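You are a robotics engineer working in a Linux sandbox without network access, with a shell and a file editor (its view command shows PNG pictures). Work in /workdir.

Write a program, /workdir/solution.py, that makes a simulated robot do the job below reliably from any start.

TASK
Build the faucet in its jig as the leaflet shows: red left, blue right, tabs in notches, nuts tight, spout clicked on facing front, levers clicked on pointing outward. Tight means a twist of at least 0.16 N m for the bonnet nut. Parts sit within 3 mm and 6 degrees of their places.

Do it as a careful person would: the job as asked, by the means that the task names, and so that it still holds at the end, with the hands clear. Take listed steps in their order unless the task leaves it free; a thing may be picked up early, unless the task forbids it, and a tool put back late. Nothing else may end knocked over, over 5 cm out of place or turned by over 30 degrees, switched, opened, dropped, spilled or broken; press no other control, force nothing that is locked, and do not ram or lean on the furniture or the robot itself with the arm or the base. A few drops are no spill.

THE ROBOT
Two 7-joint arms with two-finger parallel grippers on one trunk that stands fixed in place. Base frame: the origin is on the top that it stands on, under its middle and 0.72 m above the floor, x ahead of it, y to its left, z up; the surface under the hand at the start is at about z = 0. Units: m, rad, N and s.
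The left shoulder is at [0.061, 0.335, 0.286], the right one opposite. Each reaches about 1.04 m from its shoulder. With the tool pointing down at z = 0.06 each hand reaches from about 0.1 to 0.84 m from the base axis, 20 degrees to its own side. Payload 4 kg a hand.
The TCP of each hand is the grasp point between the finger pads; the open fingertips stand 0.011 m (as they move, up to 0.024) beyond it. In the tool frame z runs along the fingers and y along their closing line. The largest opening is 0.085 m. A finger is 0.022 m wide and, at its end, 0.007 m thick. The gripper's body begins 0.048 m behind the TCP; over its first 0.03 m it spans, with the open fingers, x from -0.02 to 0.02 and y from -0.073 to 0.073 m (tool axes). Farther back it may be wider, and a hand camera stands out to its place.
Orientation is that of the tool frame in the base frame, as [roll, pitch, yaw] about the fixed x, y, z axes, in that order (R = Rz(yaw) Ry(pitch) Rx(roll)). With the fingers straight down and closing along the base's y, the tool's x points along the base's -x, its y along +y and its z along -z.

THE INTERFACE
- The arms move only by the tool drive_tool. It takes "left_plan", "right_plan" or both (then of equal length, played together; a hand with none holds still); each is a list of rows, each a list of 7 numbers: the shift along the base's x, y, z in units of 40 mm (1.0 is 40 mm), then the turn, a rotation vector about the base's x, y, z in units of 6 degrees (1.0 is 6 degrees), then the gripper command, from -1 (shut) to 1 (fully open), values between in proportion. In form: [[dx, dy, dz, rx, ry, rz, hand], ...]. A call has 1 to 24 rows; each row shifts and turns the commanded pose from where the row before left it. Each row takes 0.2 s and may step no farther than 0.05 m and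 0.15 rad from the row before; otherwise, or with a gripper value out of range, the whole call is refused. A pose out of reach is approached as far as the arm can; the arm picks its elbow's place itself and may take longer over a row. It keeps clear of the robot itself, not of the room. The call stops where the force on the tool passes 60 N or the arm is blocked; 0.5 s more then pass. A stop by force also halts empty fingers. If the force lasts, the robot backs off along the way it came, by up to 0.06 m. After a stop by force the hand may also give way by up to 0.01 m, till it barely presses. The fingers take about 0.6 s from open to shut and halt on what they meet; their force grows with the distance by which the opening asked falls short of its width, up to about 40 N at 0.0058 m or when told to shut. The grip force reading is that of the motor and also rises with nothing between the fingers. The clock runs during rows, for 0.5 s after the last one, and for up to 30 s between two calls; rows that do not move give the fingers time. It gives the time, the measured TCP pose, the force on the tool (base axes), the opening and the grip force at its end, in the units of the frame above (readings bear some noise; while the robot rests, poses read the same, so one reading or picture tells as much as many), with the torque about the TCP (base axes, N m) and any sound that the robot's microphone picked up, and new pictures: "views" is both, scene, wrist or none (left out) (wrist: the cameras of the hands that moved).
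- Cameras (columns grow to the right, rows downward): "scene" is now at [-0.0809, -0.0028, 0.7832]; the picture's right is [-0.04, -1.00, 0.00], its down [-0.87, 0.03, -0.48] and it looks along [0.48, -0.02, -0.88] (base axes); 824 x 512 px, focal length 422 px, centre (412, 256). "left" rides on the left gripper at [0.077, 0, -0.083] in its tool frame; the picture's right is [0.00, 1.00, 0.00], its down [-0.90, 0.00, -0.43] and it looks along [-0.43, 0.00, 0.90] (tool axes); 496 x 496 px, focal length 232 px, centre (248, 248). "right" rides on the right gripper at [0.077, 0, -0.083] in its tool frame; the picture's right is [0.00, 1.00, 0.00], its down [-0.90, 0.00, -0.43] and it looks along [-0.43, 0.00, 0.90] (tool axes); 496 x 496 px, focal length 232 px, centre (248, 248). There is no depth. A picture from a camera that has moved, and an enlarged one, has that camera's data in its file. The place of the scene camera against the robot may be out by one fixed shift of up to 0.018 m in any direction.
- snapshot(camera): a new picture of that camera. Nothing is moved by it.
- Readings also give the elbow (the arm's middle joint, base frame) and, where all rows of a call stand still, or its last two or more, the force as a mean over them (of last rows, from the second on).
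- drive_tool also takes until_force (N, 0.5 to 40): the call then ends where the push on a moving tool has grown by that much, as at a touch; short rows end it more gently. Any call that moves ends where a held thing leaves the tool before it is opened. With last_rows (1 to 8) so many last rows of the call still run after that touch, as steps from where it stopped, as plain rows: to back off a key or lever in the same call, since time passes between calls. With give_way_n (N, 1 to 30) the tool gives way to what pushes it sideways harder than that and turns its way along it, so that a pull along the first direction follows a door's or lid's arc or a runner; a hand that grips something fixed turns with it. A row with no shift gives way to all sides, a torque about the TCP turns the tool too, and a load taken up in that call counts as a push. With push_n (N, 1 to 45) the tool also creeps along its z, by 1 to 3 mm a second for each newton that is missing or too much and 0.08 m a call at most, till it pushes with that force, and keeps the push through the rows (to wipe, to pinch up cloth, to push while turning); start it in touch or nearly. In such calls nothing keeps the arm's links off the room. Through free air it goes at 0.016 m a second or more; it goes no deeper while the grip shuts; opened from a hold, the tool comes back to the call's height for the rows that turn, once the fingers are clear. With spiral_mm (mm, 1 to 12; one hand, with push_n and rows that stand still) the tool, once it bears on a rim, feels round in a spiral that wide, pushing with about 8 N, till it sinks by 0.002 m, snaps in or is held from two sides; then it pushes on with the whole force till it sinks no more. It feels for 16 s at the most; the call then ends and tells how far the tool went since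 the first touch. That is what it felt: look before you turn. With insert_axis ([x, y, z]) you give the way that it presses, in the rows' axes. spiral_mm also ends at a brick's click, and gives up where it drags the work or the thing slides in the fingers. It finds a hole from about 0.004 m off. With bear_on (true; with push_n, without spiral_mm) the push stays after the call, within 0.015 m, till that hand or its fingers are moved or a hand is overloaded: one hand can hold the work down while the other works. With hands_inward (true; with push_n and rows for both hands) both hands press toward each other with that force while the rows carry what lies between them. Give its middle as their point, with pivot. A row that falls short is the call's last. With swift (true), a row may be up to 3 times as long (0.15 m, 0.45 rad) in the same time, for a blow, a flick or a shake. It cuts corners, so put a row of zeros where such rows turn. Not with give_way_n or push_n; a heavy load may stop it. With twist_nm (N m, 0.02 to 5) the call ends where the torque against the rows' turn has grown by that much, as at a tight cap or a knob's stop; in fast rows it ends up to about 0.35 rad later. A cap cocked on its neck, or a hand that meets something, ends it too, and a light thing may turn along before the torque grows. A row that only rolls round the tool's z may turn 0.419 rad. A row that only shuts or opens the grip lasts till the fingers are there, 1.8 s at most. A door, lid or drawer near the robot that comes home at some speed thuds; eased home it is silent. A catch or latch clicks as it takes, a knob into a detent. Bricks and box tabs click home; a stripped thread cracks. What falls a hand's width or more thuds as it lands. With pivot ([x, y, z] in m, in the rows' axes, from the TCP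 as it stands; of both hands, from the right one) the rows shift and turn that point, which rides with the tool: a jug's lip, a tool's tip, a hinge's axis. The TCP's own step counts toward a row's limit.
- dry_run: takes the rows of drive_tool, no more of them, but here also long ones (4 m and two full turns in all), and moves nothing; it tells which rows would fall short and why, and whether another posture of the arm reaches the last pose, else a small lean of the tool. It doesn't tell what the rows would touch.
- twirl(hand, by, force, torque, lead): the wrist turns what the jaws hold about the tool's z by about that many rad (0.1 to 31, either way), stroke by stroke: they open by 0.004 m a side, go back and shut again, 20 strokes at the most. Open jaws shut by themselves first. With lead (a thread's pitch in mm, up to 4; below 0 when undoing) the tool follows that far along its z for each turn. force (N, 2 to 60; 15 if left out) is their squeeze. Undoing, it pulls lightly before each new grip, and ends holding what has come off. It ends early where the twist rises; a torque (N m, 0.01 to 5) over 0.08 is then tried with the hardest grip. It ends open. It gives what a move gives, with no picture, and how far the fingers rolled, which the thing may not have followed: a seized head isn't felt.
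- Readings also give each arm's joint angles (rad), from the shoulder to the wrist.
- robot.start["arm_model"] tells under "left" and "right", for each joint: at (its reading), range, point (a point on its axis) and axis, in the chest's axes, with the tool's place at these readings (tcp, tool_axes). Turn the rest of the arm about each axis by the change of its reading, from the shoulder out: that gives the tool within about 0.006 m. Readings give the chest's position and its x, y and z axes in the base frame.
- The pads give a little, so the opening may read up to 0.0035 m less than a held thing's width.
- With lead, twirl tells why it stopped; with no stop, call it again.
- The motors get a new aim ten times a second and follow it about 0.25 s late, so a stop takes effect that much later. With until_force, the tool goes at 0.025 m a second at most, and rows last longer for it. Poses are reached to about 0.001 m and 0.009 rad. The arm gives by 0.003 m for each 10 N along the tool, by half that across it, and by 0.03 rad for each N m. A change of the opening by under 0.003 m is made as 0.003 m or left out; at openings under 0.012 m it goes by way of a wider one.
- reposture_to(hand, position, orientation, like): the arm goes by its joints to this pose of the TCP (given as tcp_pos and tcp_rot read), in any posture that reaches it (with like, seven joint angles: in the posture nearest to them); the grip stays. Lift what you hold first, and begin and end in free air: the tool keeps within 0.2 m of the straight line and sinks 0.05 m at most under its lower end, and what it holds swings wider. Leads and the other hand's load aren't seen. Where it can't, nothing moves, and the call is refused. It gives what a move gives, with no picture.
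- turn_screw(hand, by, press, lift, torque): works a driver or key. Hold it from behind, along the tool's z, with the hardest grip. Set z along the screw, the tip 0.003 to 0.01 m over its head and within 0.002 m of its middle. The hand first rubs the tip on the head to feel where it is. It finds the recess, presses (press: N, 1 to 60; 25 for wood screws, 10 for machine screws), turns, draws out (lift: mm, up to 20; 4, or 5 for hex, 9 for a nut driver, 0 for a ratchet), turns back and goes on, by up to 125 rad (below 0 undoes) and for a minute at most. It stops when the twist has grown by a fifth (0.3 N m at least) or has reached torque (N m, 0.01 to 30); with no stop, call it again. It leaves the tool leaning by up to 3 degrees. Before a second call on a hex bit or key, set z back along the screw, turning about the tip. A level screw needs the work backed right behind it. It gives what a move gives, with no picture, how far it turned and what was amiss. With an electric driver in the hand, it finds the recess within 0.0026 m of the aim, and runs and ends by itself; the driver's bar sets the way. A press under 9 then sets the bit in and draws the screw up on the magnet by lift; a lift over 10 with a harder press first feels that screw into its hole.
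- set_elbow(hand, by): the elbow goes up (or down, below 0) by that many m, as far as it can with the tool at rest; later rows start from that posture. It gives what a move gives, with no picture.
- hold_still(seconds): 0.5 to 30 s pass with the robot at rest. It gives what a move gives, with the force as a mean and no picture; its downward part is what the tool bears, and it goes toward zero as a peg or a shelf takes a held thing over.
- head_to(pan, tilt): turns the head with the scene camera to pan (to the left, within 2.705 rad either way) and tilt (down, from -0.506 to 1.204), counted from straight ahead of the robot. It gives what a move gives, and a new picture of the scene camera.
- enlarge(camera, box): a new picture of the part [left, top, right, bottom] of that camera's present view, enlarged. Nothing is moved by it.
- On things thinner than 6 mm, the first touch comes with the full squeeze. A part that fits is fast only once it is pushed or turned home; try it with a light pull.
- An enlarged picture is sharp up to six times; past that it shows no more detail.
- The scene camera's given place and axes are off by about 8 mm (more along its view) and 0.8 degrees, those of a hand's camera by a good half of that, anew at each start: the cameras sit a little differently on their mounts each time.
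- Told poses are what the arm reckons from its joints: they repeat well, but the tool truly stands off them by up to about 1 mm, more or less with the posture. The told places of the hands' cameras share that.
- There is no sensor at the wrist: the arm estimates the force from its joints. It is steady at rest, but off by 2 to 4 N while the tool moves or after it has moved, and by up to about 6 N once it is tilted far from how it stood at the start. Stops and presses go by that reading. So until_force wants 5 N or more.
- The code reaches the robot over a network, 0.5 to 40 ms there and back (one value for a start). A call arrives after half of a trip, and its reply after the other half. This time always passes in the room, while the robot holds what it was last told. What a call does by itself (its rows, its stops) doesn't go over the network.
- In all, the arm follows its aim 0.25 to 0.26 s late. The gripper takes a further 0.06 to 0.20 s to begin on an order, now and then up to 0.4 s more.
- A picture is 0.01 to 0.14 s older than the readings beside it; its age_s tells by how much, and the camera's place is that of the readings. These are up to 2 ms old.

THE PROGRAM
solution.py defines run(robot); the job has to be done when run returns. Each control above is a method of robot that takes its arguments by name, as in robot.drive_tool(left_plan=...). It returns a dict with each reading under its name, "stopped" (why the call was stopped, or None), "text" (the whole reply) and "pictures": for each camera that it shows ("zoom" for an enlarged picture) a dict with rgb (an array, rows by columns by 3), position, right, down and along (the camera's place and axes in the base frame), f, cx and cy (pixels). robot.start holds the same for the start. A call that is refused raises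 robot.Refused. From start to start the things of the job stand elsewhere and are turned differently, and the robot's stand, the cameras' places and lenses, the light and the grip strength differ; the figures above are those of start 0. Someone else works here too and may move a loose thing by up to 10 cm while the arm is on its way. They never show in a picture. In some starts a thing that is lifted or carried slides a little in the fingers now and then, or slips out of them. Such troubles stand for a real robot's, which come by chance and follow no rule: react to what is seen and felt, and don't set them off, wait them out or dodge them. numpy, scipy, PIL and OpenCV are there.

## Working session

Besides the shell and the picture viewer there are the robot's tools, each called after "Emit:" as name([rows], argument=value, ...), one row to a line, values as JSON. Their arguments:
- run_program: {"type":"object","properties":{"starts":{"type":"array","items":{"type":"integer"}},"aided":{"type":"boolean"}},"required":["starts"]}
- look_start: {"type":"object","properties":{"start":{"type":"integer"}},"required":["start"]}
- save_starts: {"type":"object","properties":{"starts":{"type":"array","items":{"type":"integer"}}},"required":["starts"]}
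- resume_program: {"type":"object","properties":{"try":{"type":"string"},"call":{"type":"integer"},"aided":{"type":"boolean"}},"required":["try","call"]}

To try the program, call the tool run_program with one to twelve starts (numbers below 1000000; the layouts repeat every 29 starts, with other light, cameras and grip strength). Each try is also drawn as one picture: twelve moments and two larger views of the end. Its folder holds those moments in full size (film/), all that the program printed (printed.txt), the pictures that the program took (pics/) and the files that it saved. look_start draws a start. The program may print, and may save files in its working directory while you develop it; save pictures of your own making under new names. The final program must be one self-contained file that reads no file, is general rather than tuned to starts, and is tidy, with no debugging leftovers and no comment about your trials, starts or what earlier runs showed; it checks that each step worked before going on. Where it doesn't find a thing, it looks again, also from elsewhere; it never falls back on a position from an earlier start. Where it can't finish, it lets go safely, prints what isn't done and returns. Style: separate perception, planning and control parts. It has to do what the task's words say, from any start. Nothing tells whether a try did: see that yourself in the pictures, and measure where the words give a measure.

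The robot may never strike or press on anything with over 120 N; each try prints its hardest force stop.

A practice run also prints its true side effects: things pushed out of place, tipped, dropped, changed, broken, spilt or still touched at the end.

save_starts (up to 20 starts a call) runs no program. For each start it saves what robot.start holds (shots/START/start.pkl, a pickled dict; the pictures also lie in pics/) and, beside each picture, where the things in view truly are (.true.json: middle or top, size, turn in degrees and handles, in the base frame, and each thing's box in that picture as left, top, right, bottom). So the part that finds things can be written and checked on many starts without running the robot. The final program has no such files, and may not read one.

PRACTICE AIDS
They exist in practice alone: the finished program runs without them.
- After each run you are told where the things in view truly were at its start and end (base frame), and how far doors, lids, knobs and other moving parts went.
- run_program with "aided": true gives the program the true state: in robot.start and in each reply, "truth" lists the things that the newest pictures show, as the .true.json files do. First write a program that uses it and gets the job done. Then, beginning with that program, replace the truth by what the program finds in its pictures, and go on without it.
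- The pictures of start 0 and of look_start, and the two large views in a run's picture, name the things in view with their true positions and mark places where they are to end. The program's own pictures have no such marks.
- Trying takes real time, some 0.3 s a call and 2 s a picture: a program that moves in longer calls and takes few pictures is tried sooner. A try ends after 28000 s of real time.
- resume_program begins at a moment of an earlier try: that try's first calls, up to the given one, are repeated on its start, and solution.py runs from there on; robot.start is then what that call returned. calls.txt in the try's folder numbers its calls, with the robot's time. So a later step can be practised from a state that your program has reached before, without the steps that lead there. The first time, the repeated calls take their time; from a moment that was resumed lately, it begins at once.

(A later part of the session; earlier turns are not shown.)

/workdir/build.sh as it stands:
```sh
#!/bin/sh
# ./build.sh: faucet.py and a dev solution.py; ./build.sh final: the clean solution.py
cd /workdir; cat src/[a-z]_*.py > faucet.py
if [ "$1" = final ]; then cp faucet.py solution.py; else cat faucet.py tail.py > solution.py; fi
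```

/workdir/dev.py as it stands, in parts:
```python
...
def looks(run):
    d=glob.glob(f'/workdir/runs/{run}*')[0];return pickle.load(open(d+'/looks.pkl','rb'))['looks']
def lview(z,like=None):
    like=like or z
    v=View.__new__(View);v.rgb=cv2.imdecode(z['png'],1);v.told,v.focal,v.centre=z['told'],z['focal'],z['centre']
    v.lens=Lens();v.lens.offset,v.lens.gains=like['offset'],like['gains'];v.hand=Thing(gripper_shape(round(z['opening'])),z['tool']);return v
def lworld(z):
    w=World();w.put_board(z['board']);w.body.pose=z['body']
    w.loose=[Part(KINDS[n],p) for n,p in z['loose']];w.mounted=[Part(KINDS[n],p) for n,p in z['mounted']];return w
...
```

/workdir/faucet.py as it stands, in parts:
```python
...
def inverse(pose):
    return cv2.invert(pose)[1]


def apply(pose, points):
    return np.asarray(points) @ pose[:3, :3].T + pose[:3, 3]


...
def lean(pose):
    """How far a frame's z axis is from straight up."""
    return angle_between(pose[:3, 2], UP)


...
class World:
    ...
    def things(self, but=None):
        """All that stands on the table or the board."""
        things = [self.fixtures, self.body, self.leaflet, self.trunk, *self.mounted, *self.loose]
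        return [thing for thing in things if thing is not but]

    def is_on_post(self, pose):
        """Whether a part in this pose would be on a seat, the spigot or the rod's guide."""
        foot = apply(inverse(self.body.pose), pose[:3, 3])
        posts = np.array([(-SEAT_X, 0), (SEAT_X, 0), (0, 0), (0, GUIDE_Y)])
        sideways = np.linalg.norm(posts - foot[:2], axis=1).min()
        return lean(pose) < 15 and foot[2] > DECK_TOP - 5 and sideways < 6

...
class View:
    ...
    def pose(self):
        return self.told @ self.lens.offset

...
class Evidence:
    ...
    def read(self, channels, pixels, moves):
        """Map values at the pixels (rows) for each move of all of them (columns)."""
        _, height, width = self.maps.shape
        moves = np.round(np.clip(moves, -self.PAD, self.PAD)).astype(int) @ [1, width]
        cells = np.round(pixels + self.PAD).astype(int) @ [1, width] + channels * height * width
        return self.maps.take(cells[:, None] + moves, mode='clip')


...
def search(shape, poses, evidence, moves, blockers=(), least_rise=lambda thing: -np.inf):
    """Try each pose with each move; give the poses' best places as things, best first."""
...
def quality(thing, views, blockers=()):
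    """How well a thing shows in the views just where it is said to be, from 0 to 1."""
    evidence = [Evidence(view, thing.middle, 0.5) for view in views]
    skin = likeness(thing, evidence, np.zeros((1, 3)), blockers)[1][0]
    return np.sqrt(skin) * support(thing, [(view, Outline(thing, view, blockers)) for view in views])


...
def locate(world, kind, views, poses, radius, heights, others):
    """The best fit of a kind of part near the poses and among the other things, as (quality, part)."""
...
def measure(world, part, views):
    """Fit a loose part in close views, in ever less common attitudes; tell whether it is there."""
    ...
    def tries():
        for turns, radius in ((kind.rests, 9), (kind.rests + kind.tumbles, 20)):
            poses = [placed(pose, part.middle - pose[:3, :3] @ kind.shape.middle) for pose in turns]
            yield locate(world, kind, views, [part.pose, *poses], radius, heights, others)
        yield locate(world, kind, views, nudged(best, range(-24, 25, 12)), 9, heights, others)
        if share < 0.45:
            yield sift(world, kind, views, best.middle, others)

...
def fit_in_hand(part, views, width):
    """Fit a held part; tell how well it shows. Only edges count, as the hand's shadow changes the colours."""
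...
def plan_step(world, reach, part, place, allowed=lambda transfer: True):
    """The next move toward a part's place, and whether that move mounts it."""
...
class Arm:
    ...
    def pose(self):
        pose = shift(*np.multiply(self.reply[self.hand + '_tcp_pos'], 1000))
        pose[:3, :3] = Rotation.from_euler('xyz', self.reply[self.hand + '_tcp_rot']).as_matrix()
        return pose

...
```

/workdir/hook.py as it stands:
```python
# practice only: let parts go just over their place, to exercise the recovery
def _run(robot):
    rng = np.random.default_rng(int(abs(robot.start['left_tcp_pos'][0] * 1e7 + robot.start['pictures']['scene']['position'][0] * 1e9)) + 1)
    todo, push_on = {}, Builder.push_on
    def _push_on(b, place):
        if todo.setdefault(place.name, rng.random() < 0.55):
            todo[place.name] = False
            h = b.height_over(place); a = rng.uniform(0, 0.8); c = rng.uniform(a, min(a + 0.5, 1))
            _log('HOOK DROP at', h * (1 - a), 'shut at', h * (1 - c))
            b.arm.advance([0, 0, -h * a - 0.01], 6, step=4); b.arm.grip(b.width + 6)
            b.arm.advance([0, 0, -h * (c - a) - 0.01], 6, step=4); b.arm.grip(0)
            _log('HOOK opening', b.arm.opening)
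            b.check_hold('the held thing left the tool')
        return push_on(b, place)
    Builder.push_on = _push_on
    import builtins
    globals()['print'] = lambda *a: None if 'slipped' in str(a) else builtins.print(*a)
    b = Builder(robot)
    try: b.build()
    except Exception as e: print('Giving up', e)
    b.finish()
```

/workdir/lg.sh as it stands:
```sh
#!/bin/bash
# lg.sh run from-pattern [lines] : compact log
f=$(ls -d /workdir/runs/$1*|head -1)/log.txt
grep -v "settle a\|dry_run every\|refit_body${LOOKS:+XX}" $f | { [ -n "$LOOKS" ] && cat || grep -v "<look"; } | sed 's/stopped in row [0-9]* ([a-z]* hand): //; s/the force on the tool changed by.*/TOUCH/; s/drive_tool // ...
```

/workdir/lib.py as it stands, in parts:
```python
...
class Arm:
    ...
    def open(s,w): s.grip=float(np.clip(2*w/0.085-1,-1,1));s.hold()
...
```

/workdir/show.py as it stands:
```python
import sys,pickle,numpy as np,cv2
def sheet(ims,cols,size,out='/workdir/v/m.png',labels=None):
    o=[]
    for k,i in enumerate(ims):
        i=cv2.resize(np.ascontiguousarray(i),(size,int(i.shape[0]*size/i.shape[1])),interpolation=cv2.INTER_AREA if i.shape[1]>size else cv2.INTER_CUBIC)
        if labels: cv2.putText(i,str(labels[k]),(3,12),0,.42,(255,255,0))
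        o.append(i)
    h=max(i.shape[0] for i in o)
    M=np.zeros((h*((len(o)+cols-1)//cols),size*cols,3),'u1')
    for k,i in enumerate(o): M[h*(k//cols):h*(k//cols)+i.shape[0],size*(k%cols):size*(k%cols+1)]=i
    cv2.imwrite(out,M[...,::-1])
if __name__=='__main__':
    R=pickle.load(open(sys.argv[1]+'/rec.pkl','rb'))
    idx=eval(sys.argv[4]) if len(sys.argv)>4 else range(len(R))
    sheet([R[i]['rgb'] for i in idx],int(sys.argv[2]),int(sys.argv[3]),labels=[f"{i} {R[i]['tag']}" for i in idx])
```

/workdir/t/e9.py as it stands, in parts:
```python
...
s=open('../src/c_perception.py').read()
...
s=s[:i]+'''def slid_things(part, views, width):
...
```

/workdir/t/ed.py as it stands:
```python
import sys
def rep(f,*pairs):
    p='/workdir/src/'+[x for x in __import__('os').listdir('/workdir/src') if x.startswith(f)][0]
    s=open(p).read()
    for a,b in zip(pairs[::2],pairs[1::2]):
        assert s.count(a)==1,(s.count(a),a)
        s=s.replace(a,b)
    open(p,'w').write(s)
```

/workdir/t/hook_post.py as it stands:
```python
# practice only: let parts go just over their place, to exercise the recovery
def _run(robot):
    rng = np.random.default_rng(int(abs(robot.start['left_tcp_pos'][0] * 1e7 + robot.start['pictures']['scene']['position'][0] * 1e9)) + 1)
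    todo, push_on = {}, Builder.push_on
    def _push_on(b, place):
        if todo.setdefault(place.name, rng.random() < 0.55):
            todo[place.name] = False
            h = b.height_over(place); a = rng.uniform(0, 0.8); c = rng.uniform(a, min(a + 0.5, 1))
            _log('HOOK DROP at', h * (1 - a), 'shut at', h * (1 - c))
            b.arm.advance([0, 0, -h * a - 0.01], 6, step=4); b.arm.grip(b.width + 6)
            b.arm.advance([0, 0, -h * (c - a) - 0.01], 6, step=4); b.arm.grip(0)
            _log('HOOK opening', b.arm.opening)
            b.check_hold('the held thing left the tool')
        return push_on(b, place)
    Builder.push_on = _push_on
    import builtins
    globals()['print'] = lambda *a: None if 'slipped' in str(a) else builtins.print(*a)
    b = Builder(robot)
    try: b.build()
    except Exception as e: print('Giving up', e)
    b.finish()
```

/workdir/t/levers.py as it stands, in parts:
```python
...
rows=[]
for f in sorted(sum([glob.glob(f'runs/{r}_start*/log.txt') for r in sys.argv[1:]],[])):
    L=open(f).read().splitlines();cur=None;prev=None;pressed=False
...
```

```bash
cd /workdir && rm -f hook.py; ./lg.sh "034*start217" "fill collar" 85; for s in 213 215 226; do ./lg.sh "034*start$s" "fill collar" 120 | grep "locate\|examine\|inspect" | head -16; echo; done
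```

```text
 427 fill collar ==================== t 827.4 cpu 166.9 wait 1198.58
 427 inspect
 431 <locate collar 0.79 [497.3 -13.9 12.3 0. 1.4] ERR[0.3 -0.9 0.3 0. 0. ] 
 432 <plan_step mounts True cost 1.08 w 34 lean 0.06 open 48 40 [497.3 -13.9 37.7 -0. -0. 91.4] [420.3 61.4 89.3 0. 0. 120.8] 
 432 take
 433 grip 48.4
 436 <quality 0.79 [497.1 -13.7 12.3 0.2 1.4] ERR[0. -0.7 0.3 0.2 0. ] 
 437 . {'until_force': 9} t 839.4 [496.8 -13.7 37.2] F [-0.7 -1.1 -0.2] w 48.4 None 
 438 grip 32.8
 438 <take opening 32.8 of 34 
 440 carry
 444 <fit_in_hand 1 0.86 change [-0.3 0. 0. ] [0.7 -0.2 -0. ] ERR[0.4 -0.3 0.6 0.4 0. ] 
 444 insert
 447 <hold_at miss [-0.5 0.1 -0.1] [0.3 -0.3 -0. ] 
 447 HOOK DROP at 11.43 shut at 8.59
 448 . {'until_force': 6} t 852.4 [419.8 61.6 100.7] F [-0.2 1.4 -2.4] w 32.8 None 
 450 . {'until_force': 6} t 854.5 [420.4 61.4 97.7] F [0.3 0.3 -2.6] w 41.0 None 
 451 HOOK opening 30.0
 454 SLIP at [420.7 61.3 142.9 -0.3 0.2 120.6] in ['fill', 'fetch', 'insert', '_push_on']
 454 SETBACK insert the part slipped out of the fingers
 454 make_safe
 454 survey
 469 <locate blue lever 0.56 [194.6 76. 11.1 0. -89.5] ERR[-0.2 -1.3 -0.1 0. 0.5] 
 469 <locate rod 0.63 [640.4 -54.4 12.7 0. -179.2] ERR[0.4 -1.4 0.7 0. 0. ] 
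 469 <locate spout 0.53 [459.9 -59.4 12. 0. -179.9] ERR[0.1 -1.5 -1.3 0. 0.1] 
 469 <locate red lever 0.56 [134.6 75.9 10.2 0. -91.2] ERR[-0.9 -1.4 -1. 0. -1.2] 
 469 <locate bell 0.46 [177.8 -39.2 12.3 0. -117.1] ERR[-0.2 -1.2 0.3 0. 0. ] 
 469 <locate bell 0.47 [318.7 -35.9 11.1 0. 59.5] ERR[-0.3 -1.9 -0.9 0. 0. ] 
 469 spot_parts
 469 <locate collar 0.07 [19.7 -61.4 18.7 31.2 92.6] ERR[-401.1 -117.7 -46.9 31.2 0. ] 
 469 <locate collar 0.07 [19.7 -61.4 18.7 31.2 92.6] ERR[-401.1 -117.7 -46.9 31.2 0. ] 
 469 <spot_parts [] (1.6s)
 469 spot_parts
 469 <locate collar 0.25 [443.3 39. 91.7 105.2 -90.2] ERR[23.4 -12.3 13.8 105.2 0. ] (1.2s)
 469 <locate collar 0.27 [395.7 40.4 91.9 106.1 -95. ] ERR[-22.8 -11.2 13.8 106.1 0. ] (1.2s)
 469 <locate collar 0.15 [421. 65.9 97.1 100.1 -135.8] ERR[8.4 11.9 20.2 100.1 0. ] (1.1s)
 469 <locate collar 0.04 [4. -52.7 32.6 108.4 64.4] ERR[-420.2 -124.3 -45.8 108.4 0. ] 
 469 <locate collar 0.25 [443.3 39. 91.7 105.2 -90.2] ERR[23.4 -12.3 13.8 105.2 0. ] (1.1s)
 469 <locate collar 0.27 [395.7 40.4 91.9 106.1 -95. ] ERR[-22.8 -11.2 13.8 106.1 0. ] (1.1s)
 469 <locate collar 0.15 [421. 65.9 97.1 100.1 -135.8] ERR[8.4 11.9 20.2 100.1 0. ] (1.1s)
 469 <locate collar 0.04 [4. -52.7 32.6 108.4 64.4] ERR[-420.2 -124.3 -45.8 108.4 0. ] 
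 469 <spot_parts [] (9.1s)
 469 look_on
 469 examine
 474 <locate collar 0.55 [420.5 61.8 64.2 0. -176.8] ERR[0.5 -0.2 0.2 0. 0. ] 
 474 <locate collar 0.54 [420.5 61.7 64.2 0. -176.6] ERR[0.5 -0.3 0.2 0. 0. ] 
 474 <locate collar 0.35 [420.5 64.1 69.7 0. -172.3] ERR[0.5 2.1 5.7 0. 0. ] 
 474 <locate collar 0.12 [421.3 57.9 86.5 0. -176.2] ERR[1.3 -4.1 22.5 0. 0. ] 
 474 <locate collar 0.1 [419.9 63.3 93.8 0. -179.2] ERR[-0.1 1.3 29.8 0. 0. ] 
 474 <locate collar 0.09 [419.7 62.3 96.1 0. -176.8] ERR[-0.3 0.3 32.1 0. 0. ] 
 474 <examine True off place [0.5 0.3 0.1 0. ] fast False ERR[0.5 -0.2 0.2 0. 0. ] (6.8s)
 474 inspect
 478 <locate collar 0.0 
 478 <locate collar 0.0 
 478 <locate collar 0.0 (1.4s)
 478 sift collar [420.5 61.8 75.2]
 478 <locate collar 0.0 (2.4s)
 478 make_safe
 478 survey
 492 <locate blue lever 0.58 [195.1 75.9 10.7 0. -89.5] ERR[0.3 -1.4 -0.5 0. 0.5] 
 492 <locate rod 0.63 [640.4 -54.4 12.1 0. -179.3] ERR[0.4 -1.4 0.1 0. 0. ] 
 492 <locate spout 0.52 [460. -59. 12.6 0. -179.9] ERR[0.1 -1. -0.7 0. 0.1] 
 492 <locate red lever 0.57 [135. 75.8 10.8 0. -91.5] ERR[-0.7 -1.4 -0.3 0. -1.5] 
 492 <locate bell 0.47 [178.1 -39.5 11.7 0. -118.3] ERR[0.1 -1.5 -0.3 0. 0. ] 
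 492 <locate bell 0.45 [319. -35.3 12. 0. 62.1] ERR[-0. -1.3 0. 0. 0. ] 
 492 spot_parts
 492 <spot_parts [] 
 492 spot_parts
 492 <locate collar 0.43 [441.4 39.3 91.7 104. -90. ] ERR[21.3 -12.1 14. 104. 0. ] (1.2s)
 492 <locate collar 0.3 [397.9 36.7 80.7 107. -101.8] ERR[-20.3 -15. 2.5 107. 0. ] (1.2s)
 492 <locate collar 0.16 [418.8 66.1 98.7 100.6 -40.9] ERR[-9. 11.6 21.6 100.6 0. ] (1.2s)
 492 <locate collar 0.17 [393.8 46.2 91.9 90.4 -173.2] ERR[-16.8 -10.2 16.8 90.4 0. ] (1.2s)
 492 <spot_parts ['collar'] (5.1s)
 492 inspect
 497 <locate collar 0.16 [443.3 53.9 93.6 36.7 -147.9] ERR[17.7 -11.6 27.4 36.7 0. ] 
 497 <locate collar 0.18 [456.7 61. 82.1 95.4 8.7] ERR[26. -3.4 6.1 95.4 0. ] 
 497 <locate collar 0.25 [453.5 65.2 91.1 91.7 105.2] ERR[23.1 -0.4 15.7 91.7 0. ] (1.4s)
 497 sift collar [443.1 61.6 90.7]
 497 <locate collar 0.0 (2.0s)
 497 make_safe
 497 survey
 511 <locate blue lever 0.59 [195. 76.2 10.2 0. -89. ] ERR[0.4 -1. -0.9 0. 1. ] 
 511 <locate rod 0.64 [639.9 -53.5 13.5 0. -179.7] ERR[-0.1 -0.5 1.5 0. 0. ] 
 511 <locate spout 0.52 [460.2 -58.8 12.2 0. -179.8] ERR[0.4 -0.9 -1.1 0. 0.2] 
 511 <locate red lever 0.59 [135. 76. 10.2 0. -91.8] ERR[-0.7 -1.2 -0.9 0. -1.8] 
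 487 inspect
 491 <locate collar 0.76 [730. 160.1 -0.5 0. -1.7] ERR[-0. 0.1 -0.5 0. 0. ] 
 534 <locate rod 0.55 [639.7 -53.5 12.9 0. -179.2] ERR[-0.3 -0.5 0.9 0. 0. ] 
 534 <locate red lever 0.46 [133.1 76.3 8.7 0. -88.3] ERR[-1.2 -1. -2.4 0. 1.7] 
 534 <locate spout 0.39 [459.7 -58. 12.6 0. -179.4] ERR[-0.1 -0.4 -0.7 0. 0.6] 
 534 <locate blue lever 0.45 [212.7 79.7 13.2 7.9 -110.5] ERR[-0. 0.4 -0.4 7.9 0.5] 
 534 <locate bell 0.27 [264.4 77.8 11.1 0. 1.1] ERR[-0.6 0.8 -0.9 0. 0. ] 
 534 <locate bell 0.28 [287.7 -29.9 12.5 0. -119. ] ERR[-0.3 1.1 0.5 0. 0. ] 
 534 <locate collar 0.16 [444. 41.7 91.2 91.8 -61.3] ERR[14.6 -12.1 15.8 91.8 0. ] (1.4s)
 534 <locate collar 0.21 [396.7 39.8 86.4 104.8 -88.8] ERR[-24.6 -10.5 8.6 104.8 0. ] (1.4s)
 534 <locate collar 0.14 [448.4 75.4 94. 90.4 -58.8] ERR[22.3 24.1 19. 90.4 0. ] (1.2s)
 534 <locate collar 0.17 [395.8 38.7 82.3 104.8 -88.9] ERR[-25.5 -11.6 4.5 104.8 0. ] (1.2s)
 534 <locate collar 0.16 [444. 41.7 91.2 91.8 -61.3] ERR[14.6 -12.1 15.8 91.8 0. ] (1.2s)
 534 <locate collar 0.21 [396.7 39.8 86.4 104.8 -88.8] ERR[-24.6 -10.5 8.6 104.8 0. ] (1.2s)
 534 <locate collar 0.14 [448.4 75.4 94. 90.4 -58.8] ERR[22.3 24.1 19. 90.4 0. ] (1.3s)
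 534 <locate collar 0.17 [395.8 38.7 82.3 104.8 -88.9] ERR[-25.5 -11.6 4.5 104.8 0. ] (1.2s)

 386 inspect
 390 <locate collar 0.79 [539.5 16.2 12. 0. 0.4] ERR[-0.5 0.2 -0. 0. 0. ] 
 426 <locate rod 0.64 [640.7 -54.8 12.2 2.6 -179.4] ERR[-0.1 -0.9 0.1 -0.4 0. ] 
 426 <locate blue lever 0.56 [194.1 77. 10.4 0. -88.7] ERR[-0.4 -0.2 -0.8 0. 1.3] 
 426 <locate spout 0.54 [459.5 -57.8 12.4 0. -179.8] ERR[-0.4 -0. -0.9 0. 0.2] 
 426 <locate red lever 0.5 [133.6 76.8 9.9 0. -89.5] ERR[-1.1 -0.5 -1.2 0. 0.5] 
 426 <locate bell 0.37 [228.3 -34.9 10.2 0. 5.8] ERR[-0.7 -0.9 -1.8 0. 0. ] 
 426 <locate bell 0.4 [188.3 154.2 -1. 0. 4.1] ERR[-0.7 0.2 -1. 0. 0. ] 
 426 <locate collar 0.16 [393.1 48.7 92.8 90.2 -156.2] ERR[-18.1 -7.3 17.7 90.2 0. ] (1.2s)
 426 <locate collar 0.25 [441.5 41.7 87.3 105.3 -89.4] ERR[20.3 -8.7 9.4 105.3 0. ] (1.1s)
 426 <locate collar 0.08 [405.3 73. 92.2 85.6 99.6] ERR[-17.1 22.9 18.1 85.6 0. ] (1.1s)
 426 <locate collar 0.19 [444.2 43.1 90.9 91.4 -43.2] ERR[14.7 -11. 15.7 91.4 0. ] (1.0s)
 426 <locate collar 0.16 [393.1 48.7 92.8 90.2 -156.2] ERR[-18.1 -7.3 17.7 90.2 0. ] (1.1s)
 426 <locate collar 0.25 [441.5 41.7 87.3 105.3 -89.4] ERR[20.3 -8.7 9.4 105.3 0. ] (1.1s)
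 426 <locate collar 0.08 [405.3 73. 92.2 85.6 99.6] ERR[-17.1 22.9 18.1 85.6 0. ] (1.1s)
 426 <locate collar 0.19 [444.2 43.1 90.9 91.4 -43.2] ERR[14.7 -11. 15.7 91.4 0. ] (1.0s)

 441 inspect
 446 <locate collar 0.8 [171.9 -171.6 0. 0. -118.9] ERR[-0.1 0.4 0. 0. 0. ] 
 468 inspect
 474 <locate collar 0.83 [470.2 -206. -0.2 0. -119.9] ERR[0.2 1. -0.2 0. 0. ] 
 509 <locate rod 0.65 [159.8 53.5 12. 0. 0.5] ERR[-0.2 0.5 -0. 0. 0. ] 
 509 <locate blue lever 0.59 [605.5 -76.4 10.8 0. 90.2] ERR[0.4 0.9 -0.4 0. 0.2] 
 509 <locate spout 0.51 [339.9 58.2 11.2 1.3 -0.1] ERR[0.2 1.7 -2.5 1.3 -0.1] 
 509 <locate red lever 0.56 [661.6 -44. 17.4 35. -7. ] ERR[-0.8 1.8 -2.2 6. -0. ] 
 509 <locate bell 0.54 [535. -76.3 11.2 0. 61.6] ERR[0. 0.7 -0.8 0. 0. ] 
 509 <locate bell 0.45 [535.1 8.9 11.8 0. 2.5] ERR[0.1 0.9 -0.2 0. 0. ] 
 509 <locate collar 0.0 
 509 <locate collar 0.0 
 509 <locate collar 0.11 [403.7 -40.6 94. 97.5 45.9] ERR[15.9 13.8 17.6 97.5 0. ] (1.1s)
 509 <locate collar 0.38 [357.8 -40.6 83.6 104.5 89.5] ERR[-22.2 10.7 5.8 104.5 0. ] (1.1s)
 509 <locate collar 0.12 [381.5 -66.6 97.3 98.5 155.1] ERR[11.3 -9.4 20.7 98.5 0. ] (1.1s)
 509 <locate collar 0.23 [396.1 -37.4 86.9 106.2 84. ] ERR[16.1 14. 8.9 106.2 0. ] (1.1s)
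```

```bash
cd /workdir && cat > t/post_sum.py <<'EOF'
import glob,re,sys
for f in sorted(glob.glob(f'runs/{sys.argv[1]}_start*/log.txt')):
    out=None;ins=False;best=0;look=0
    def flush():
        if out and len(out)>1: print(f.split('/')[1][-3:],' '.join(out)[:420])
    for l in open(f):
        m=re.search(r'<look (\d+)',l)
        if m: look=int(m.group(1))
        if ins and not re.search(r'<look|<locate|sift|settle|ELBOW|easy',l) :
            ins=False
            if out and len(out)>1: out.append('insp%d:%.2f'%(look,best))
        m=re.search(r' fill (.*?) =',l)
        if m: flush();out=[m.group(1)+':']
        if out is None: continue
        m=re.search(r'HOOK DROP at (\S+) shut at (\S+)',l)
        if m: out.append('DROP %s/%s'%m.groups())
        if 'SLIP at' in l: out.append('slip')
        if len(out)<2: continue
        m=re.search(r'HOOK opening (\S+)',l)
        if m: out.append('w'+m.group(1))
        m=re.search(r'\d+ +(survey|look_on|take|rework|press|set_down|make_room|insert)$',l.strip())
        if m: out.append(m.group(1))
        m=re.search(r"<spot_parts \[(.+)\]",l)
        if m: out.append('spot')
        if re.search(r'\d+ +inspect$',l.strip()): ins=True;best=0
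        m=re.search(r'<locate \D+([\d.]+)',l)
        if m and ins: best=max(best,float(m.group(1)))
        m=re.search(r'<examine (\w+) off place \[(.*?)\]',l)
        if m: out.append('ex%s[%s]'%(m.group(1)[0],' '.join(m.group(2).split())))
        if re.search(r'\d+ +review$',l.strip()): flush();out=None
    flush()
EOF
python t/post_sum.py 034
```

```text
213 left cartridge: slip survey spot insp20:0.60 take insert DROP 15.26/2.7 w8.9 slip survey look_on exT[2. 12.8 5.2 -0.9] insp32:0.62 exT[1.9 13.2 5.2 -0.6] rework take exT[0.8 -0.2 0.1 -0.4]
213 right cartridge: slip survey spot insp59:0.51 take set_down insp63:0.62 take insert exT[1.1 0.7 0.1 1.2]
213 left nut: DROP 39.09/21.83 w8.9 slip survey look_on exT[0.5 4.2 0.1 0.] insp93:0.57 exT[0.2 4.3 0.1 0.] rework take exT[0.2 -0. 0.1 0.]
213 right nut: DROP 20.06/11.3 w30.7 slip survey look_on exT[0.3 5.4 1.6 0.] insp112:0.56 exT[0.1 4.8 0.1 0.] rework take exT[0.2 -0.6 0.1 0.]
213 collar: DROP 9.61/0.81 w32.4 slip survey look_on exT[0.6 0.3 0.1 0.] insp131:0.13 survey look_on exT[0.6 0.2 0.1 0.] insp141:0.16 survey look_on exT[0.7 0.5 0.1 0.] insp151:0.09 survey spot insp159:0.20 survey look_on exT[0.6 0.3 0.1 0.] insp169:0.15 survey look_on exT[0.7 0.2 0.1 0.] insp179:0.17 survey look_on exT[0.7 0.1 0.1 0.] insp189:0.16 survey look_on exT[0.7 0.3 0.1 0.] insp199:0.10 survey look_on exT[0.7 0.
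215 left cartridge: DROP 24.78/24.39 w8.8 slip survey look_on exT[0.6 16.3 0.1 -0.] insp23:0.63 exT[0.4 15.7 0.1 0.4] rework take exT[0.6 0.6 0.1 -0.1]
215 right cartridge: DROP 10.36/8.51 w8.8 slip survey look_on exT[1.7 16.9 0.1 0.4] insp42:0.64 exT[1.6 16.5 0.1 0.6] rework take exT[0.6 0.6 0.1 0.4]
215 collar: DROP 26.25/12.87 w28.1 slip survey look_on exT[0.7 0.3 0.1 0.] insp100:0.11 survey spot insp108:0.11 survey look_on exT[0.8 0.2 0.2 0.] insp118:0.25 survey look_on exT[0.8 0.3 0.1 0.] insp128:0.13 survey look_on exT[0.8 0.4 0.1 0.] insp138:0.11 survey look_on exT[0.8 0.3 0.1 0.] insp148:0.08 survey look_on exT[0.7 0.3 0.1 0.] insp158:0.14 survey look_on exT[0.8 0.3 0.1 0.] insp168:0.23 survey look_on exT[0.8 
217 right cartridge: DROP 29.67/16.93 w9.0 slip survey look_on exT[0.1 14.9 1.3 -2.4] insp29:0.66 exT[0.1 15. 1.2 -2.6] rework take exT[0.7 0.3 0. 0.4]
217 left ring: DROP 32.39/20.45 w9.0 slip survey look_on exT[0.6 -0.1 0. 0.] insp48:0.61 exT[0.7 -0. 0. 0.]
217 right ring: DROP 31.16/26.3 w9.0 slip survey look_on exT[0.4 -0.3 0. 0.] insp64:0.71 exT[0.5 -0.2 0. 0.]
217 left nut: DROP 33.35/26.42 w9.0 slip survey look_on exT[0.2 4.8 0. 0.] insp80:0.59 exT[0.1 4.6 0. 0.] rework take exT[0.2 0.3 0.1 0.]
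217 right nut: DROP 31.46/16.87 w9.0 slip survey look_on exT[0.4 4.8 2.1 0.] insp99:0.57 exT[0.2 4.8 0. 0.] rework take exT[0.3 -0.4 0.1 0.]
217 collar: DROP 11.43/8.59 w30.0 slip survey look_on exT[0.5 0.3 0.1 0.] insp118:0.00 survey spot insp126:0.25 survey spot insp134:0.14 survey look_on exT[0.5 0.4 0.1 0.] insp144:0.09 survey look_on exT[0.5 0.2 0.1 0.] insp154:0.11 survey look_on exT[0.5 0.2 0.1 0.] insp164:0.15 survey look_on exT[0.5 0.5 0.1 0.] insp174:0.16 survey look_on exT[0.5 0.4 0.1 0.] insp184:0.00 survey look_on exT[0.5 0.1 0.1 0.] insp194:0.14
219 left cartridge: DROP 16.29/8.07 w8.9 slip survey look_on exT[0.5 17.6 0.1 -0.] insp23:0.68 exT[0.1 17.8 0.9 -0.1] rework take exT[0.8 0.7 0.1 -0.]
219 right cartridge: DROP 12.15/1.39 w8.9 slip survey spot insp40:0.65 exT[0.3 16.8 0.1 -0.] rework take exT[0.8 0.7 0.1 -0.3]
219 left ring: DROP 13.91/9.52 w8.9 slip survey look_on exT[0.7 -0.3 0.1 0.] insp59:0.67 exT[0.8 -0.5 0.2 0.]
219 right ring: DROP 22.16/5.72 w8.9 slip survey spot insp73:0.84 take insert exT[1.3 0.4 0.2 0.]
219 collar: slip set_down insp96:0.78 take insert exT[0.8 -0. 0.2 0.]
219 right bell: DROP 22.4/17.13 w42.9 slip survey spot insp118:0.69 exT[0.4 0.4 0.2 0.]
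219 right lever: DROP 13.26/8.24 w22.7 slip survey look_on exT[0.1 0.5 0.2 0.3] insp154:0.70 exT[0.7 -0.3 0.2 -0.4] press exT[0.1 -0.7 0.2 0.3]
223 left cartridge: DROP 14.92/5.51 w8.7 slip survey look_on exT[1. 17.2 2.7 0.5] insp23:0.68 exT[1. 16.8 2.7 0.2] rework take exT[1. 0.4 0.1 -0.5]
223 right cartridge: DROP 21.46/11.07 w8.7 slip survey look_on exT[0.6 16.1 1.8 -0.5] insp42:0.60 exT[0.5 16.2 1.7 -1.1] rework take exT[0.9 0.7 0.1 0.]
223 left ring: DROP 26.98/23.91 w8.7 slip survey look_on exT[0.7 -0.2 0.1 0.] insp61:0.65 exT[0.7 -0. 0.1 0.]
223 right ring: DROP 14.03/0.24 w21.6 slip survey look_on exT[1.1 0.3 0.1 0.] insp77:0.60 exT[1.2 0.3 0.1 0.]
223 left nut: DROP 37.99/34.95 w8.7 slip survey look_on exT[0.4 4.4 0.1 0.] insp93:0.58 exT[0.4 4.5 0.1 0.] rework take exT[0.2 0.5 2.6 0.]
223 right bell: DROP 35.47/18.99 w42.3 slip survey spot insp130:0.61 exT[0.5 -0. 0.1 0.]
223 left lever: DROP 10.27/4.71 w22.8 slip survey look_on exT[2.6 1.9 13.4 -4.5] insp162:0.60 take insert exT[0.8 0.2 6.2 2.4] press exT[0.4 -1.8 0.1 -1.2]
226 left cartridge: DROP 21.07/7.79 w8.7 slip survey look_on exT[0.9 13. 0.1 -0.7] insp23:0.67 exT[0.8 13.2 0.1 0.] rework take exT[0.7 0.5 0.2 -0.3]
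226 left ring: DROP 36.36/34.79 w0.0 slip survey look_on exT[0.2 -0.4 0.2 0.] insp48:0.76 exT[0.2 -0.3 0.2 0.]
226 right ring: DROP 23.02/4.55 w8.7 slip survey look_on exT[0.6 -0.6 0.2 0.] insp64:0.76 exT[0.7 -0.6 0.2 0.]
226 left nut: DROP 43.52/27.89 w8.7 slip survey look_on exT[0.3 4.7 0.2 0.] insp80:0.60 exT[0.1 4.9 0.2 0.] rework take exT[0. 0.1 0.2 0.]
226 right nut: slip survey spot insp96:0.70 take set_down insp100:0.76 take insert exT[0.2 -0.6 0.2 0.]
226 collar: DROP 14.25/11.22 w28.9 slip survey spot insp120:0.08 survey look_on exT[0.6 0.1 0.2 0.] insp130:0.20 survey look_on exT[0.7 0.6 0.2 0.] insp140:0.19 survey look_on exT[0.7 0.2 0.2 0.] insp150:0.20 survey look_on exT[0.8 0.5 0.3 0.] insp160:0.20 survey spot insp168:0.26 survey look_on exT[0.7 0. 0.3 0.] insp178:0.19 survey look_on exT[0.7 0.1 0.3 0.] insp188:0.18 survey look_on exT[0.7 0.1 0.3 0.] insp198:0.13
```

```bash
cd /workdir/t && cat > e58.py <<'EOF'
from ed import rep
rep('c', '''    def tries():
        for turns, radius in''', '''    def tries():
        if world.is_on_post(part.pose):
            yield locate(world, kind, views, [part.pose], 3, heights / 4, others)
        for turns, radius in''')
EOF
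python e58.py && cd .. && ./build.sh && export OPENBLAS_NUM_THREADS=1 PYTHONPATH=$PYTHONPATH:/workdir:/workdir/t && cat > t/t_onpost.py <<'EOF'
from dev import *
for s,idx in ((213,[131,141,151]),(215,[100,118,128]),(217,[118,144,184]),(226,[130,140,150])):
    L=looks(f'034_start{s}')
    for i in idx:
        w=lworld(L[i]);part=[p for p in w.loose if p.kind.name=='collar'][0]
        r=measure(w,part,[lview(L[i-1]),lview(L[i])]);print(s,i,r,apply(inverse(w.body.pose),part.pose[:3,3]),lean(part.pose).round(1),quality(part,[lview(L[i-1]),lview(L[i])],w.things(but=part)).round(2))
EOF
python t/t_onpost.py; ./lg.sh "034*start219" "fill collar" 32
```

```text
213 131 True [ 0.23  0.64 64.63] 0.0 0.54
213 141 True [ 0.41  0.84 64.51] 0.0 0.54
213 151 True [-0.    1.11 64.4 ] 0.0 0.59
215 100 True [-0.11  0.83 64.06] 0.0 0.63
215 118 True [ 0.33  0.43 64.2 ] 0.0 0.57
215 128 True [ 0.18  0.6  64.25] 0.0 0.6
217 118 True [ 0.38 -0.17 64.82] 0.0 0.69
217 144 True [-0.03 -0.24 64.34] 0.0 0.64
217 184 True [ 0.23 -0.51 64.35] 0.0 0.67
226 130 True [ 0.46  0.01 63.85] 0.0 0.55
226 140 True [ 0.19  0.35 63.98] 0.0 0.62
226 150 True [ 0.53  0.11 63.79] 0.0 0.6
 401 fill collar ==================== t 765.7 cpu 127.95 wait 1136.46
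 401 inspect
 405 <locate collar 0.81 [568.1 168.4 0.2 0. -179.7] ERR[0.1 0.4 0.2 0. 0. ] 
 406 <plan_step mounts True cost 0.91 w 34 lean 0.17 open 48 40 [568.1 168.4 25.6 -0. -0. 165.3] [420.5 61.6 89.4 0.2 0. 120.7] 
 406 take
 407 grip 48.3
 410 <quality 0.78 [567.7 168.2 0.2 0.4 -179.8] ERR[-0.2 0.2 0.2 0.4 0. ] 
 412 . {'until_force': 9} t 780.3 [568.1 168.2 24.8] F [0.2 1.2 0.4] w 48.3 None 
 413 grip 32.7
 413 <take opening 32.7 of 34 
 416 SLIP at [568.5 168.1 55.3 -0.1 -0.1 165.1] in ['fill', 'fetch', 'lift', 'check']
 416 make_safe
 418 set_down
 422 <fit_in_hand 1 0.78 change [0.6 0.2 13.8] [0.3 -1. 18.1] ERR[-0.5 -0.5 -0.1 0.9 0. ] 
 423 <fit_in_hand 1 0.84 change [0.1 -0. -0.2] [-0. -0. 0.] ERR[-0.4 -0.5 0.2 0.9 0. ] 
 426 <hold_at miss [-0.3 0.2 0.1] [0.1 -0. 0. ] 
 427 . {'until_force': 5} t 797.4 [239.1 -68.2 50.7] F [0.6 2.1 1.6] w 28.1 None 
 429 inspect
 435 <locate collar 0.78 [240.4 -68.7 12.1 0. -178.8] ERR[0.4 -0.7 0.1 0. 0. ] 
 436 <plan_step mounts True cost 0.93 w 34 lean 0.17 open 48 40 [240.4 -68.7 37.5 0. 0. 121.2] [420.5 61.6 89.4 0.2 0. 120.7] 
 436 take
 437 grip 48.3
 441 <quality 0.8 [240.1 -68.3 12.2 0.4 -178.7] ERR[0.1 -0.3 0.2 0.4 0. ] 
 443 . {'until_force': 9} t 816.2 [240. -68.9 37.5] F [0.8 1.2 0. ] w 48.3 None 
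 444 grip 33.5
 444 <take opening 33.5 of 34 
 446 carry
 449 <fit_in_hand 1 0.88 change [-0.5 0.5 -0.2] [0.5 -0.5 0. ] ERR[-0. 0.5 0.5 0.1 0. ] 
 449 insert
 451 <hold_at miss [0.5 -0. -0. ] [-0.1 0.1 -0.1] 
 452 . {'until_force': 6} t 828.1 [421.5 61. 89.5] F [0.4 0.6 0.9] w 33.5 TOUCH
 452 <push_on at [0.3 0.3 0.2 0. ] 
```

```bash
cd /workdir && sed "s/rng.random() < 0.55/place.kind.name.split()[-1] in ('collar', 'bell', 'rod', 'spout', 'lever')/" t/hook_post.py > hook.py && grep -n setdefault hook.py && ./build.sh
```

```text
6:        if todo.setdefault(place.name, place.kind.name.split()[-1] in ('collar', 'bell', 'rod', 'spout', 'lever')):
```

Emit:
run_program(starts=[214,218,221,227], aided=true)

```text
start 214: the program ran to its end; ended at 1594 s after 875 calls; force stops 0; side effects: none; picture: runs/035_start214/film.png
truly, at the start (base frame, m): red valve cartridge middle [0.693, -0.064, 0.042], turned 134.0 degrees; packing ring middle [0.63, 0.082, 0.022], turned -180.0 degrees; handle bell middle [0.188, -0.046, 0.035], turned 57.0 degrees; blue valve cartridge middle [0.529, 0.182, 0.009], turned -164.0 degrees; packing ring middle [0.63, 0.017, 0.022], turned -180.0 degrees; handle bell middle [0.286, 0.008, 0.035], turned 101.0 degrees; spout collar middle [0.593, 0.152, 0.011], turned 152.0 degrees; lift rod middle [0.639, -0.054, 0.051], turned -180.0 degrees; bonnet nut middle [0.695, 0.082, 0.02], turned -180.0 degrees; red dot lever middle [0.135, 0.053, 0.024], turned 90.0 degrees; bonnet nut middle [0.695, 0.012, 0.02], turned -180.0 degrees; blue dot lever middle [0.21, 0.071, 0.02], turned -65.0 degrees; gooseneck spout middle [0.415, -0.058, 0.082], turned -90.0 degrees; leaflet middle [0.471, -0.278, 0.133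], turned -179.0 degrees; faucet body middle [0.42, 0.062, 0.06], turned -180.0 degrees; faucet parts board middle [0.42, -0.008, 0.036], turned -180.0 degrees
truly, at the end (base frame, m): packing ring middle [0.47, 0.062, 0.092], turned 167.0 degrees; handle bell middle [0.369, 0.062, 0.087], turned 91.0 degrees; blue valve cartridge middle [0.369, 0.062, 0.094], turned -179.0 degrees; handle bell middle [0.471, 0.061, 0.087], turned 141.0 degrees; spout collar middle [0.42, 0.063, 0.075], turned 159.0 degrees; lift rod middle [0.418, 0.039, 0.103], turned 165.0 degrees; bonnet nut middle [0.471, 0.062, 0.089], turned 47.0 degrees; red dot lever middle [0.495, 0.062, 0.125], turned 179.0 degrees; blue dot lever middle [0.345, 0.062, 0.125], turned -178.0 degrees; gooseneck spout middle [0.419, 0.107, 0.157], turned -180.0 degrees; leaflet middle [0.471, -0.278, 0.133], turned -179.0 degrees
collar: the part is not where it was expected
The faucet is built.

start 218: the program ran to its end; ended at 1649 s after 862 calls; force stops 0; side effects: none; picture: runs/035_start218/film.png
truly, at the start (base frame, m): red valve cartridge middle [0.544, 0.018, 0.042], turned 170.0 degrees; packing ring middle [0.63, 0.082, 0.022], turned 180.0 degrees; handle bell middle [0.189, 0.166, 0.023], turned -37.0 degrees; blue valve cartridge middle [0.784, -0.017, 0.009], turned -83.0 degrees; packing ring middle [0.63, 0.017, 0.022], turned 180.0 degrees; handle bell middle [0.258, -0.027, 0.035], turned 10.0 degrees; spout collar middle [0.524, 0.159, 0.011], turned -162.0 degrees; lift rod middle [0.64, -0.053, 0.051], turned -180.0 degrees; bonnet nut middle [0.708, 0.084, 0.02], turned -65.0 degrees; red dot lever middle [0.136, 0.066, 0.02], turned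 -137.0 degrees; bonnet nut middle [0.695, 0.012, 0.02], turned 180.0 degrees; blue dot lever middle [0.195, 0.053, 0.024], turned -90.0 degrees; gooseneck spout middle [0.415, -0.058, 0.082], turned -90.0 degrees; leaflet middle [0.458, -0.273, 0.133], turned 179.0 degrees; faucet body middle [0.42, 0.062, 0.06], turned 180.0 degrees; faucet parts board middle [0.42, -0.008, 0.036], turned 180.0 degrees
truly, at the end (base frame, m): red valve cartridge middle [0.471, 0.062, 0.094], turned -179.0 degrees; packing ring middle [0.471, 0.062, 0.092], turned 180.0 degrees; handle bell middle [0.368, 0.061, 0.087], turned -44.0 degrees; blue valve cartridge middle [0.368, 0.062, 0.094], turned 1.0 degrees; packing ring middle [0.368, 0.062, 0.092], turned 157.0 degrees; handle bell middle [0.471, 0.062, 0.087], turned 47.0 degrees; spout collar middle [0.42, 0.062, 0.075], turned -169.0 degrees; lift rod middle [0.42, 0.042, 0.103], turned 162.0 degrees; bonnet nut middle [0.368, 0.062, 0.089], turned -71.0 degrees; red dot lever middle [0.494, 0.062, 0.125], turned 178.0 degrees; bonnet nut middle [0.47, 0.063, 0.089], turned 47.0 degrees; blue dot lever middle [0.344, 0.062, 0.125], turned 180.0 degrees; gooseneck spout middle [0.42, 0.107, 0.157], turned 179.0 degrees; leaflet middle [0.458, -0.273, 0.133], turned 179.0 degrees
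The faucet is built.

start 221: the program ran to its end; ended at 1506 s after 803 calls; force stops 0; side effects: none; picture: runs/035_start221/film.png
truly, at the start (base frame, m): red valve cartridge middle [0.464, 0.002, 0.042], turned 49.0 degrees; packing ring middle [0.63, 0.082, 0.022], turned 180.0 degrees; handle bell middle [0.25, 0.022, 0.035], turned -68.0 degrees; blue valve cartridge middle [0.532, -0.045, 0.042], turned -160.0 degrees; packing ring middle [0.63, 0.017, 0.022], turned -180.0 degrees; handle bell middle [0.182, 0.155, 0.023], turned 42.0 degrees; spout collar middle [0.753, 0.054, 0.018], turned 161.0 degrees; lift rod middle [0.64, -0.053, 0.051], turned -180.0 degrees; bonnet nut middle [0.695, 0.082, 0.02], turned 180.0 degrees; red dot lever middle [0.135, 0.053, 0.024], turned 90.0 degrees; bonnet nut middle [0.695, 0.012, 0.02], turned 180.0 degrees; blue dot lever middle [0.195, 0.053, 0.024], turned -90.0 degrees; gooseneck spout middle [0.415, -0.058, 0.082], turned -90.0 degrees; faucet body middle [0.42, 0.062, 0.06], turned 180.0 degrees; leaflet middle [0.505, -0.266, 0.133], turned -177.0 degrees; faucet parts board middle [0.42, -0.008, 0.036], turned 180.0 degrees
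truly, at the end (base frame, m): red valve cartridge middle [0.471, 0.062, 0.094], turned 1.0 degrees; packing ring middle [0.471, 0.062, 0.092], turned 178.0 degrees; handle bell middle [0.471, 0.062, 0.087], turned -51.0 degrees; blue valve cartridge middle [0.369, 0.061, 0.094], turned -178.0 degrees; packing ring middle [0.369, 0.061, 0.092], turned 155.0 degrees; handle bell middle [0.367, 0.062, 0.087], turned 65.0 degrees; spout collar middle [0.42, 0.062, 0.075], turned -24.0 degrees; lift rod middle [0.419, 0.037, 0.103], turned 167.0 degrees; bonnet nut middle [0.47, 0.063, 0.089], turned 47.0 degrees; red dot lever middle [0.494, 0.063, 0.125], turned -179.0 degrees; bonnet nut middle [0.368, 0.061, 0.089], turned -178.0 degrees; blue dot lever middle [0.344, 0.061, 0.125], turned -179.0 degrees; gooseneck spout middle [0.419, 0.107, 0.157], turned -179.0 degrees; leaflet middle [0.505, -0.266, 0.133], turned -177.0 degrees
collar: the part is no longer where it was
collar: the part is not where it was expected
The faucet is built.

start 227: the program ran to its end; ended at 1671 s after 903 calls; force stops 0; side effects: none; picture: runs/035_start227/film.png
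truly, at the start (base frame, m): red valve cartridge middle [0.249, -0.203, 0.009], turned 148.0 degrees; packing ring middle [0.17, -0.082, 0.022], turned 0.0 degrees; handle bell middle [0.6, -0.15, 0.029], turned -133.0 degrees; blue valve cartridge middle [0.284, -0.179, 0.009], turned -163.0 degrees; packing ring middle [0.17, -0.017, 0.022], turned 0.0 degrees; handle bell middle [0.56, 0.043, 0.035], turned -104.0 degrees; spout collar middle [0.236, -0.137, 0.019], turned -176.0 degrees; lift rod middle [0.16, 0.053, 0.051], turned 0.0 degrees; bonnet nut middle [0.105, -0.082, 0.02], turned 0.0 degrees; red dot lever middle [0.665, -0.053, 0.024], turned -90.0 degrees; bonnet nut middle [0.118, 0.005, 0.02], turned -112.0 degrees; blue dot lever middle [0.605, -0.053, 0.024], turned 90.0 degrees; gooseneck spout middle [0.385, 0.058, 0.082], turned 90.0 degrees; leaflet middle [0.417, 0.27, 0.133], turned 2.0 degrees; faucet body middle [0.38, -0.062, 0.06], turned 0.0 degrees; faucet parts board middle [0.38, 0.008, 0.036], turned 0.0 degrees
truly, at the end (base frame, m): red valve cartridge middle [0.329, -0.063, 0.094], turned 179.0 degrees; handle bell middle [0.431, -0.062, 0.087], turned -104.0 degrees; blue valve cartridge middle [0.431, -0.062, 0.094], turned 0.0 degrees; handle bell middle [0.329, -0.061, 0.087], turned -93.0 degrees; spout collar middle [0.38, -0.063, 0.075], turned -153.0 degrees; lift rod middle [0.377, -0.04, 0.103], turned -30.0 degrees; red dot lever middle [0.304, -0.063, 0.125], turned 1.0 degrees; blue dot lever middle [0.454, -0.062, 0.125], turned 0.0 degrees; gooseneck spout middle [0.38, -0.107, 0.157], turned 1.0 degrees; leaflet middle [0.417, 0.27, 0.133], turned 2.0 degrees
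collar: the part is not where it was expected
collar: the part is not where it was expected
The faucet is built.
```

```bash
cd /workdir && rm -f hook.py; export OPENBLAS_NUM_THREADS=1 PYTHONPATH=$PYTHONPATH:/workdir:/workdir/t; cat > t/rods.py <<'EOF'
from dev import *
import re
for d in sorted(sum([glob.glob(f'runs/{r}_start*') for r in sys.argv[1:]],[])):
    txt=open(d+'/log.txt').read()
    if 'fill spout' not in txt or 'fill lift rod' not in txt: continue
    seg=txt[txt.index('fill lift rod'):txt.index('fill spout')]
    ex=re.findall(r'<examine True off place \[(.*?)\].*?(ERR\[.*?\])',seg)
    po=re.findall(r'<push_on at \[(.*?)\]',seg);fi=re.findall(r'<fit_in_hand.*?(ERR\[.*?\])',seg);ps=re.findall(r'<plan_step.*?\] (\[.*?\])',seg)
    L=looks(d[5:]);T=[t for z in L[-12:] for t in z['truth'] or [] if t['name']=='lift rod']
    if not T or not ex: continue
    t=T[-1];c=apply(inverse(L[-1]['body']),np.array(t['centre'])*1000)-[0,23,103]
    print(d[5:].replace('start',''),'true',c.round(1),'tilt',t['tilt'],'| est',' '.join(ex[-1][0].split()[:3]),'| push',' '.join(po[-1].split()[:3]) if po else '',' '.join(fi[-1].split()))
print(t)
EOF
python t/rods.py 030 033 034 035
```

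```text
030_15 true [ 1.4  0.2 -0.2] tilt 2 | est 0.2 0.2 0.2 | push 0.4 0.7 0.1 ERR[-0.3 0.1 0.1 0.3 0. ]
030_18 true [-1.  -1.2  0.6] tilt 4 | est 0.2 0.2 0.2 | push 0.6 -0.5 0.1 ERR[-1.4 0.8 -0.5 0.1 0. ]
030_29 true [-0.2 -1.1 -0. ] tilt 4 | est 2.6 0.3 4. | push 0.4 0.2 0.1 ERR[-0.5 -0.6 -0.2 0.1 0. ]
030_40 true [ 0.1 -0.   0.7] tilt 4 | est 2.4 0.2 3.4 | push 0.6 0.1 0.5 ERR[-0.2 0.1 -0.1 0.6 0. ]
030_49 true [ 1.9 -1.2  0.5] tilt 5 | est 2.9 0.3 4.4 | push 0.5 0.1 0.3 ERR[-0.2 0.7 -0.4 0.4 0. ]
030_57 true [-1.5  1.5  0.1] tilt 5 | est 2.4 -0.1 4.5 | push 0.2 -0.2 0.3 ERR[-0.4 -0.1 0.4 0.4 0. ]
030_65 true [ 2.5 -1.2 -0.5] tilt 4 | est 2.1 0.2 4.5 | push 0.6 0.6 0.4 ERR[-0.9 -0.1 0.9 0.6 0. ]
030_68 true [ 0.3 -0.9 -0. ] tilt 4 | est 1.5 -0.1 0.2 | push 0.3 -0.9 0.2 ERR[-0.1 0.8 -0.3 -0.1 0. ]
030_77 true [-0.1 -1.5  0.1] tilt 4 | est 0.5 0.2 0.1 | push 0.4 1. 0.3 ERR[-0.8 0.3 0.3 0.4 0. ]
033_201 true [-1.6 -1.1  0. ] tilt 3 | est 2.3 0.2 2.9 | push 0.2 -1.3 0.6 ERR[-1.1 1.5 -1.8 -0.3 0. ]
033_202 true [-1.8  0.2 -0.7] tilt 4 | est 1.4 0.4 2.3 | push 0.4 0.2 0.6 ERR[0.7 1.4 1. 0.5 0. ]
033_203 true [-0.1 -0.1 -0.1] tilt 0 | est 0.2 0.4 0.2 | push 0.8 0.3 0.5 ERR[-0.3 -1.1 -0.1 0.6 0. ]
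033_204 true [ 0.7 -2.1  0.2] tilt 4 | est 2.3 0.4 3.3 | push 0.6 0.7 0.3 ERR[-0.2 0.3 0.7 -0.1 0. ]
033_205 true [ 0.3 -0.9  0.6] tilt 4 | est 0.5 -0.2 0.2 | push 0.2 -0.4 0.2 ERR[-0.1 0.8 -0.5 0.1 0. ]
033_206 true [-1.   0.4  0.4] tilt 0 | est 0.2 0.2 0.2 | push 0.7 0.7 0.1 ERR[0.2 0.1 0.8 0.1 0. ]
033_207 true [ 0.9 -1.7  0. ] tilt 4 | est 0.4 0.4 0.1 | push 0.3 -0.8 0.4 ERR[-0.6 0.7 -1.1 -0.1 0. ]
033_208 true [ 0.3 -0.3 -0.2] tilt 0 | est 1. 0.4 0.2 | push 0.4 0.2 0.3 ERR[-0.3 0.2 0.9 0.2 0. ]
033_209 true [-2.3 -0.4  0.1] tilt 4 | est 2.4 0.1 0.1 | push 0.2 0.3 0.3 ERR[-1. 0.7 0.1 0.6 0. ]
033_210 true [ 2.  -0.3 -0.3] tilt 4 | est 0.3 0.3 0. | push 0.5 0.5 0.4 ERR[-0.6 -0.4 0.5 -0.3 0. ]
033_211 true [-2.7 -0.8 -0.3] tilt 4 | est 1.4 0.5 2.7 | push 0.6 -0.1 0.2 ERR[-0.6 0.6 0.6 0.2 0. ]
033_212 true [0.4 1.1 0.2] tilt 0 | est 0.9 0.3 1. | push 0.4 0.4 0.1 ERR[ 0.3 -0.1 0.3 -0.1 0. ]
034_219 true [ 1.8 -1.4  0.2] tilt 4 | est 0.2 0.2 0.2 | push 0.1 0.9 0.3 ERR[0.4 0.4 0.6 0.5 0. ]
034_223 true [ 1.  -2.4  0.4] tilt 5 | est 1.4 0.3 2.1 | push 0.3 0. 0.5 ERR[-0.1 -0.1 -0.4 0.4 0. ]
035_214 true [1.3 0.5 0.2] tilt 4 | est 0.9 0.3 2. | push  ERR[-0.3 0.3 -0.2 0. 0. ]
035_218 true [-0.7 -2.2  0.1] tilt 4 | est 2. 0.3 3. | push  ERR[0.1 0.2 0.2 0.4 0. ]
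035_221 true [ 1.   1.  -0.1] tilt 4 | est 2.8 0.3 4.1 | push  ERR[-0.2 -0.7 1. -0. 0. ]
035_227 true [-1.9 -0.6  0.5] tilt 4 | est 1.4 0.3 2.5 | push  ERR[-0.1 -0.5 -0. 0.7 0. ]
{'name': 'lift rod', 'centre': [0.377, -0.04, 0.103], 'size': [0.014, 0.014, 0.078], 'yaw': -30.0, 'tilt': 4, 'foot_top_z': [0.063, 0.143]}
```

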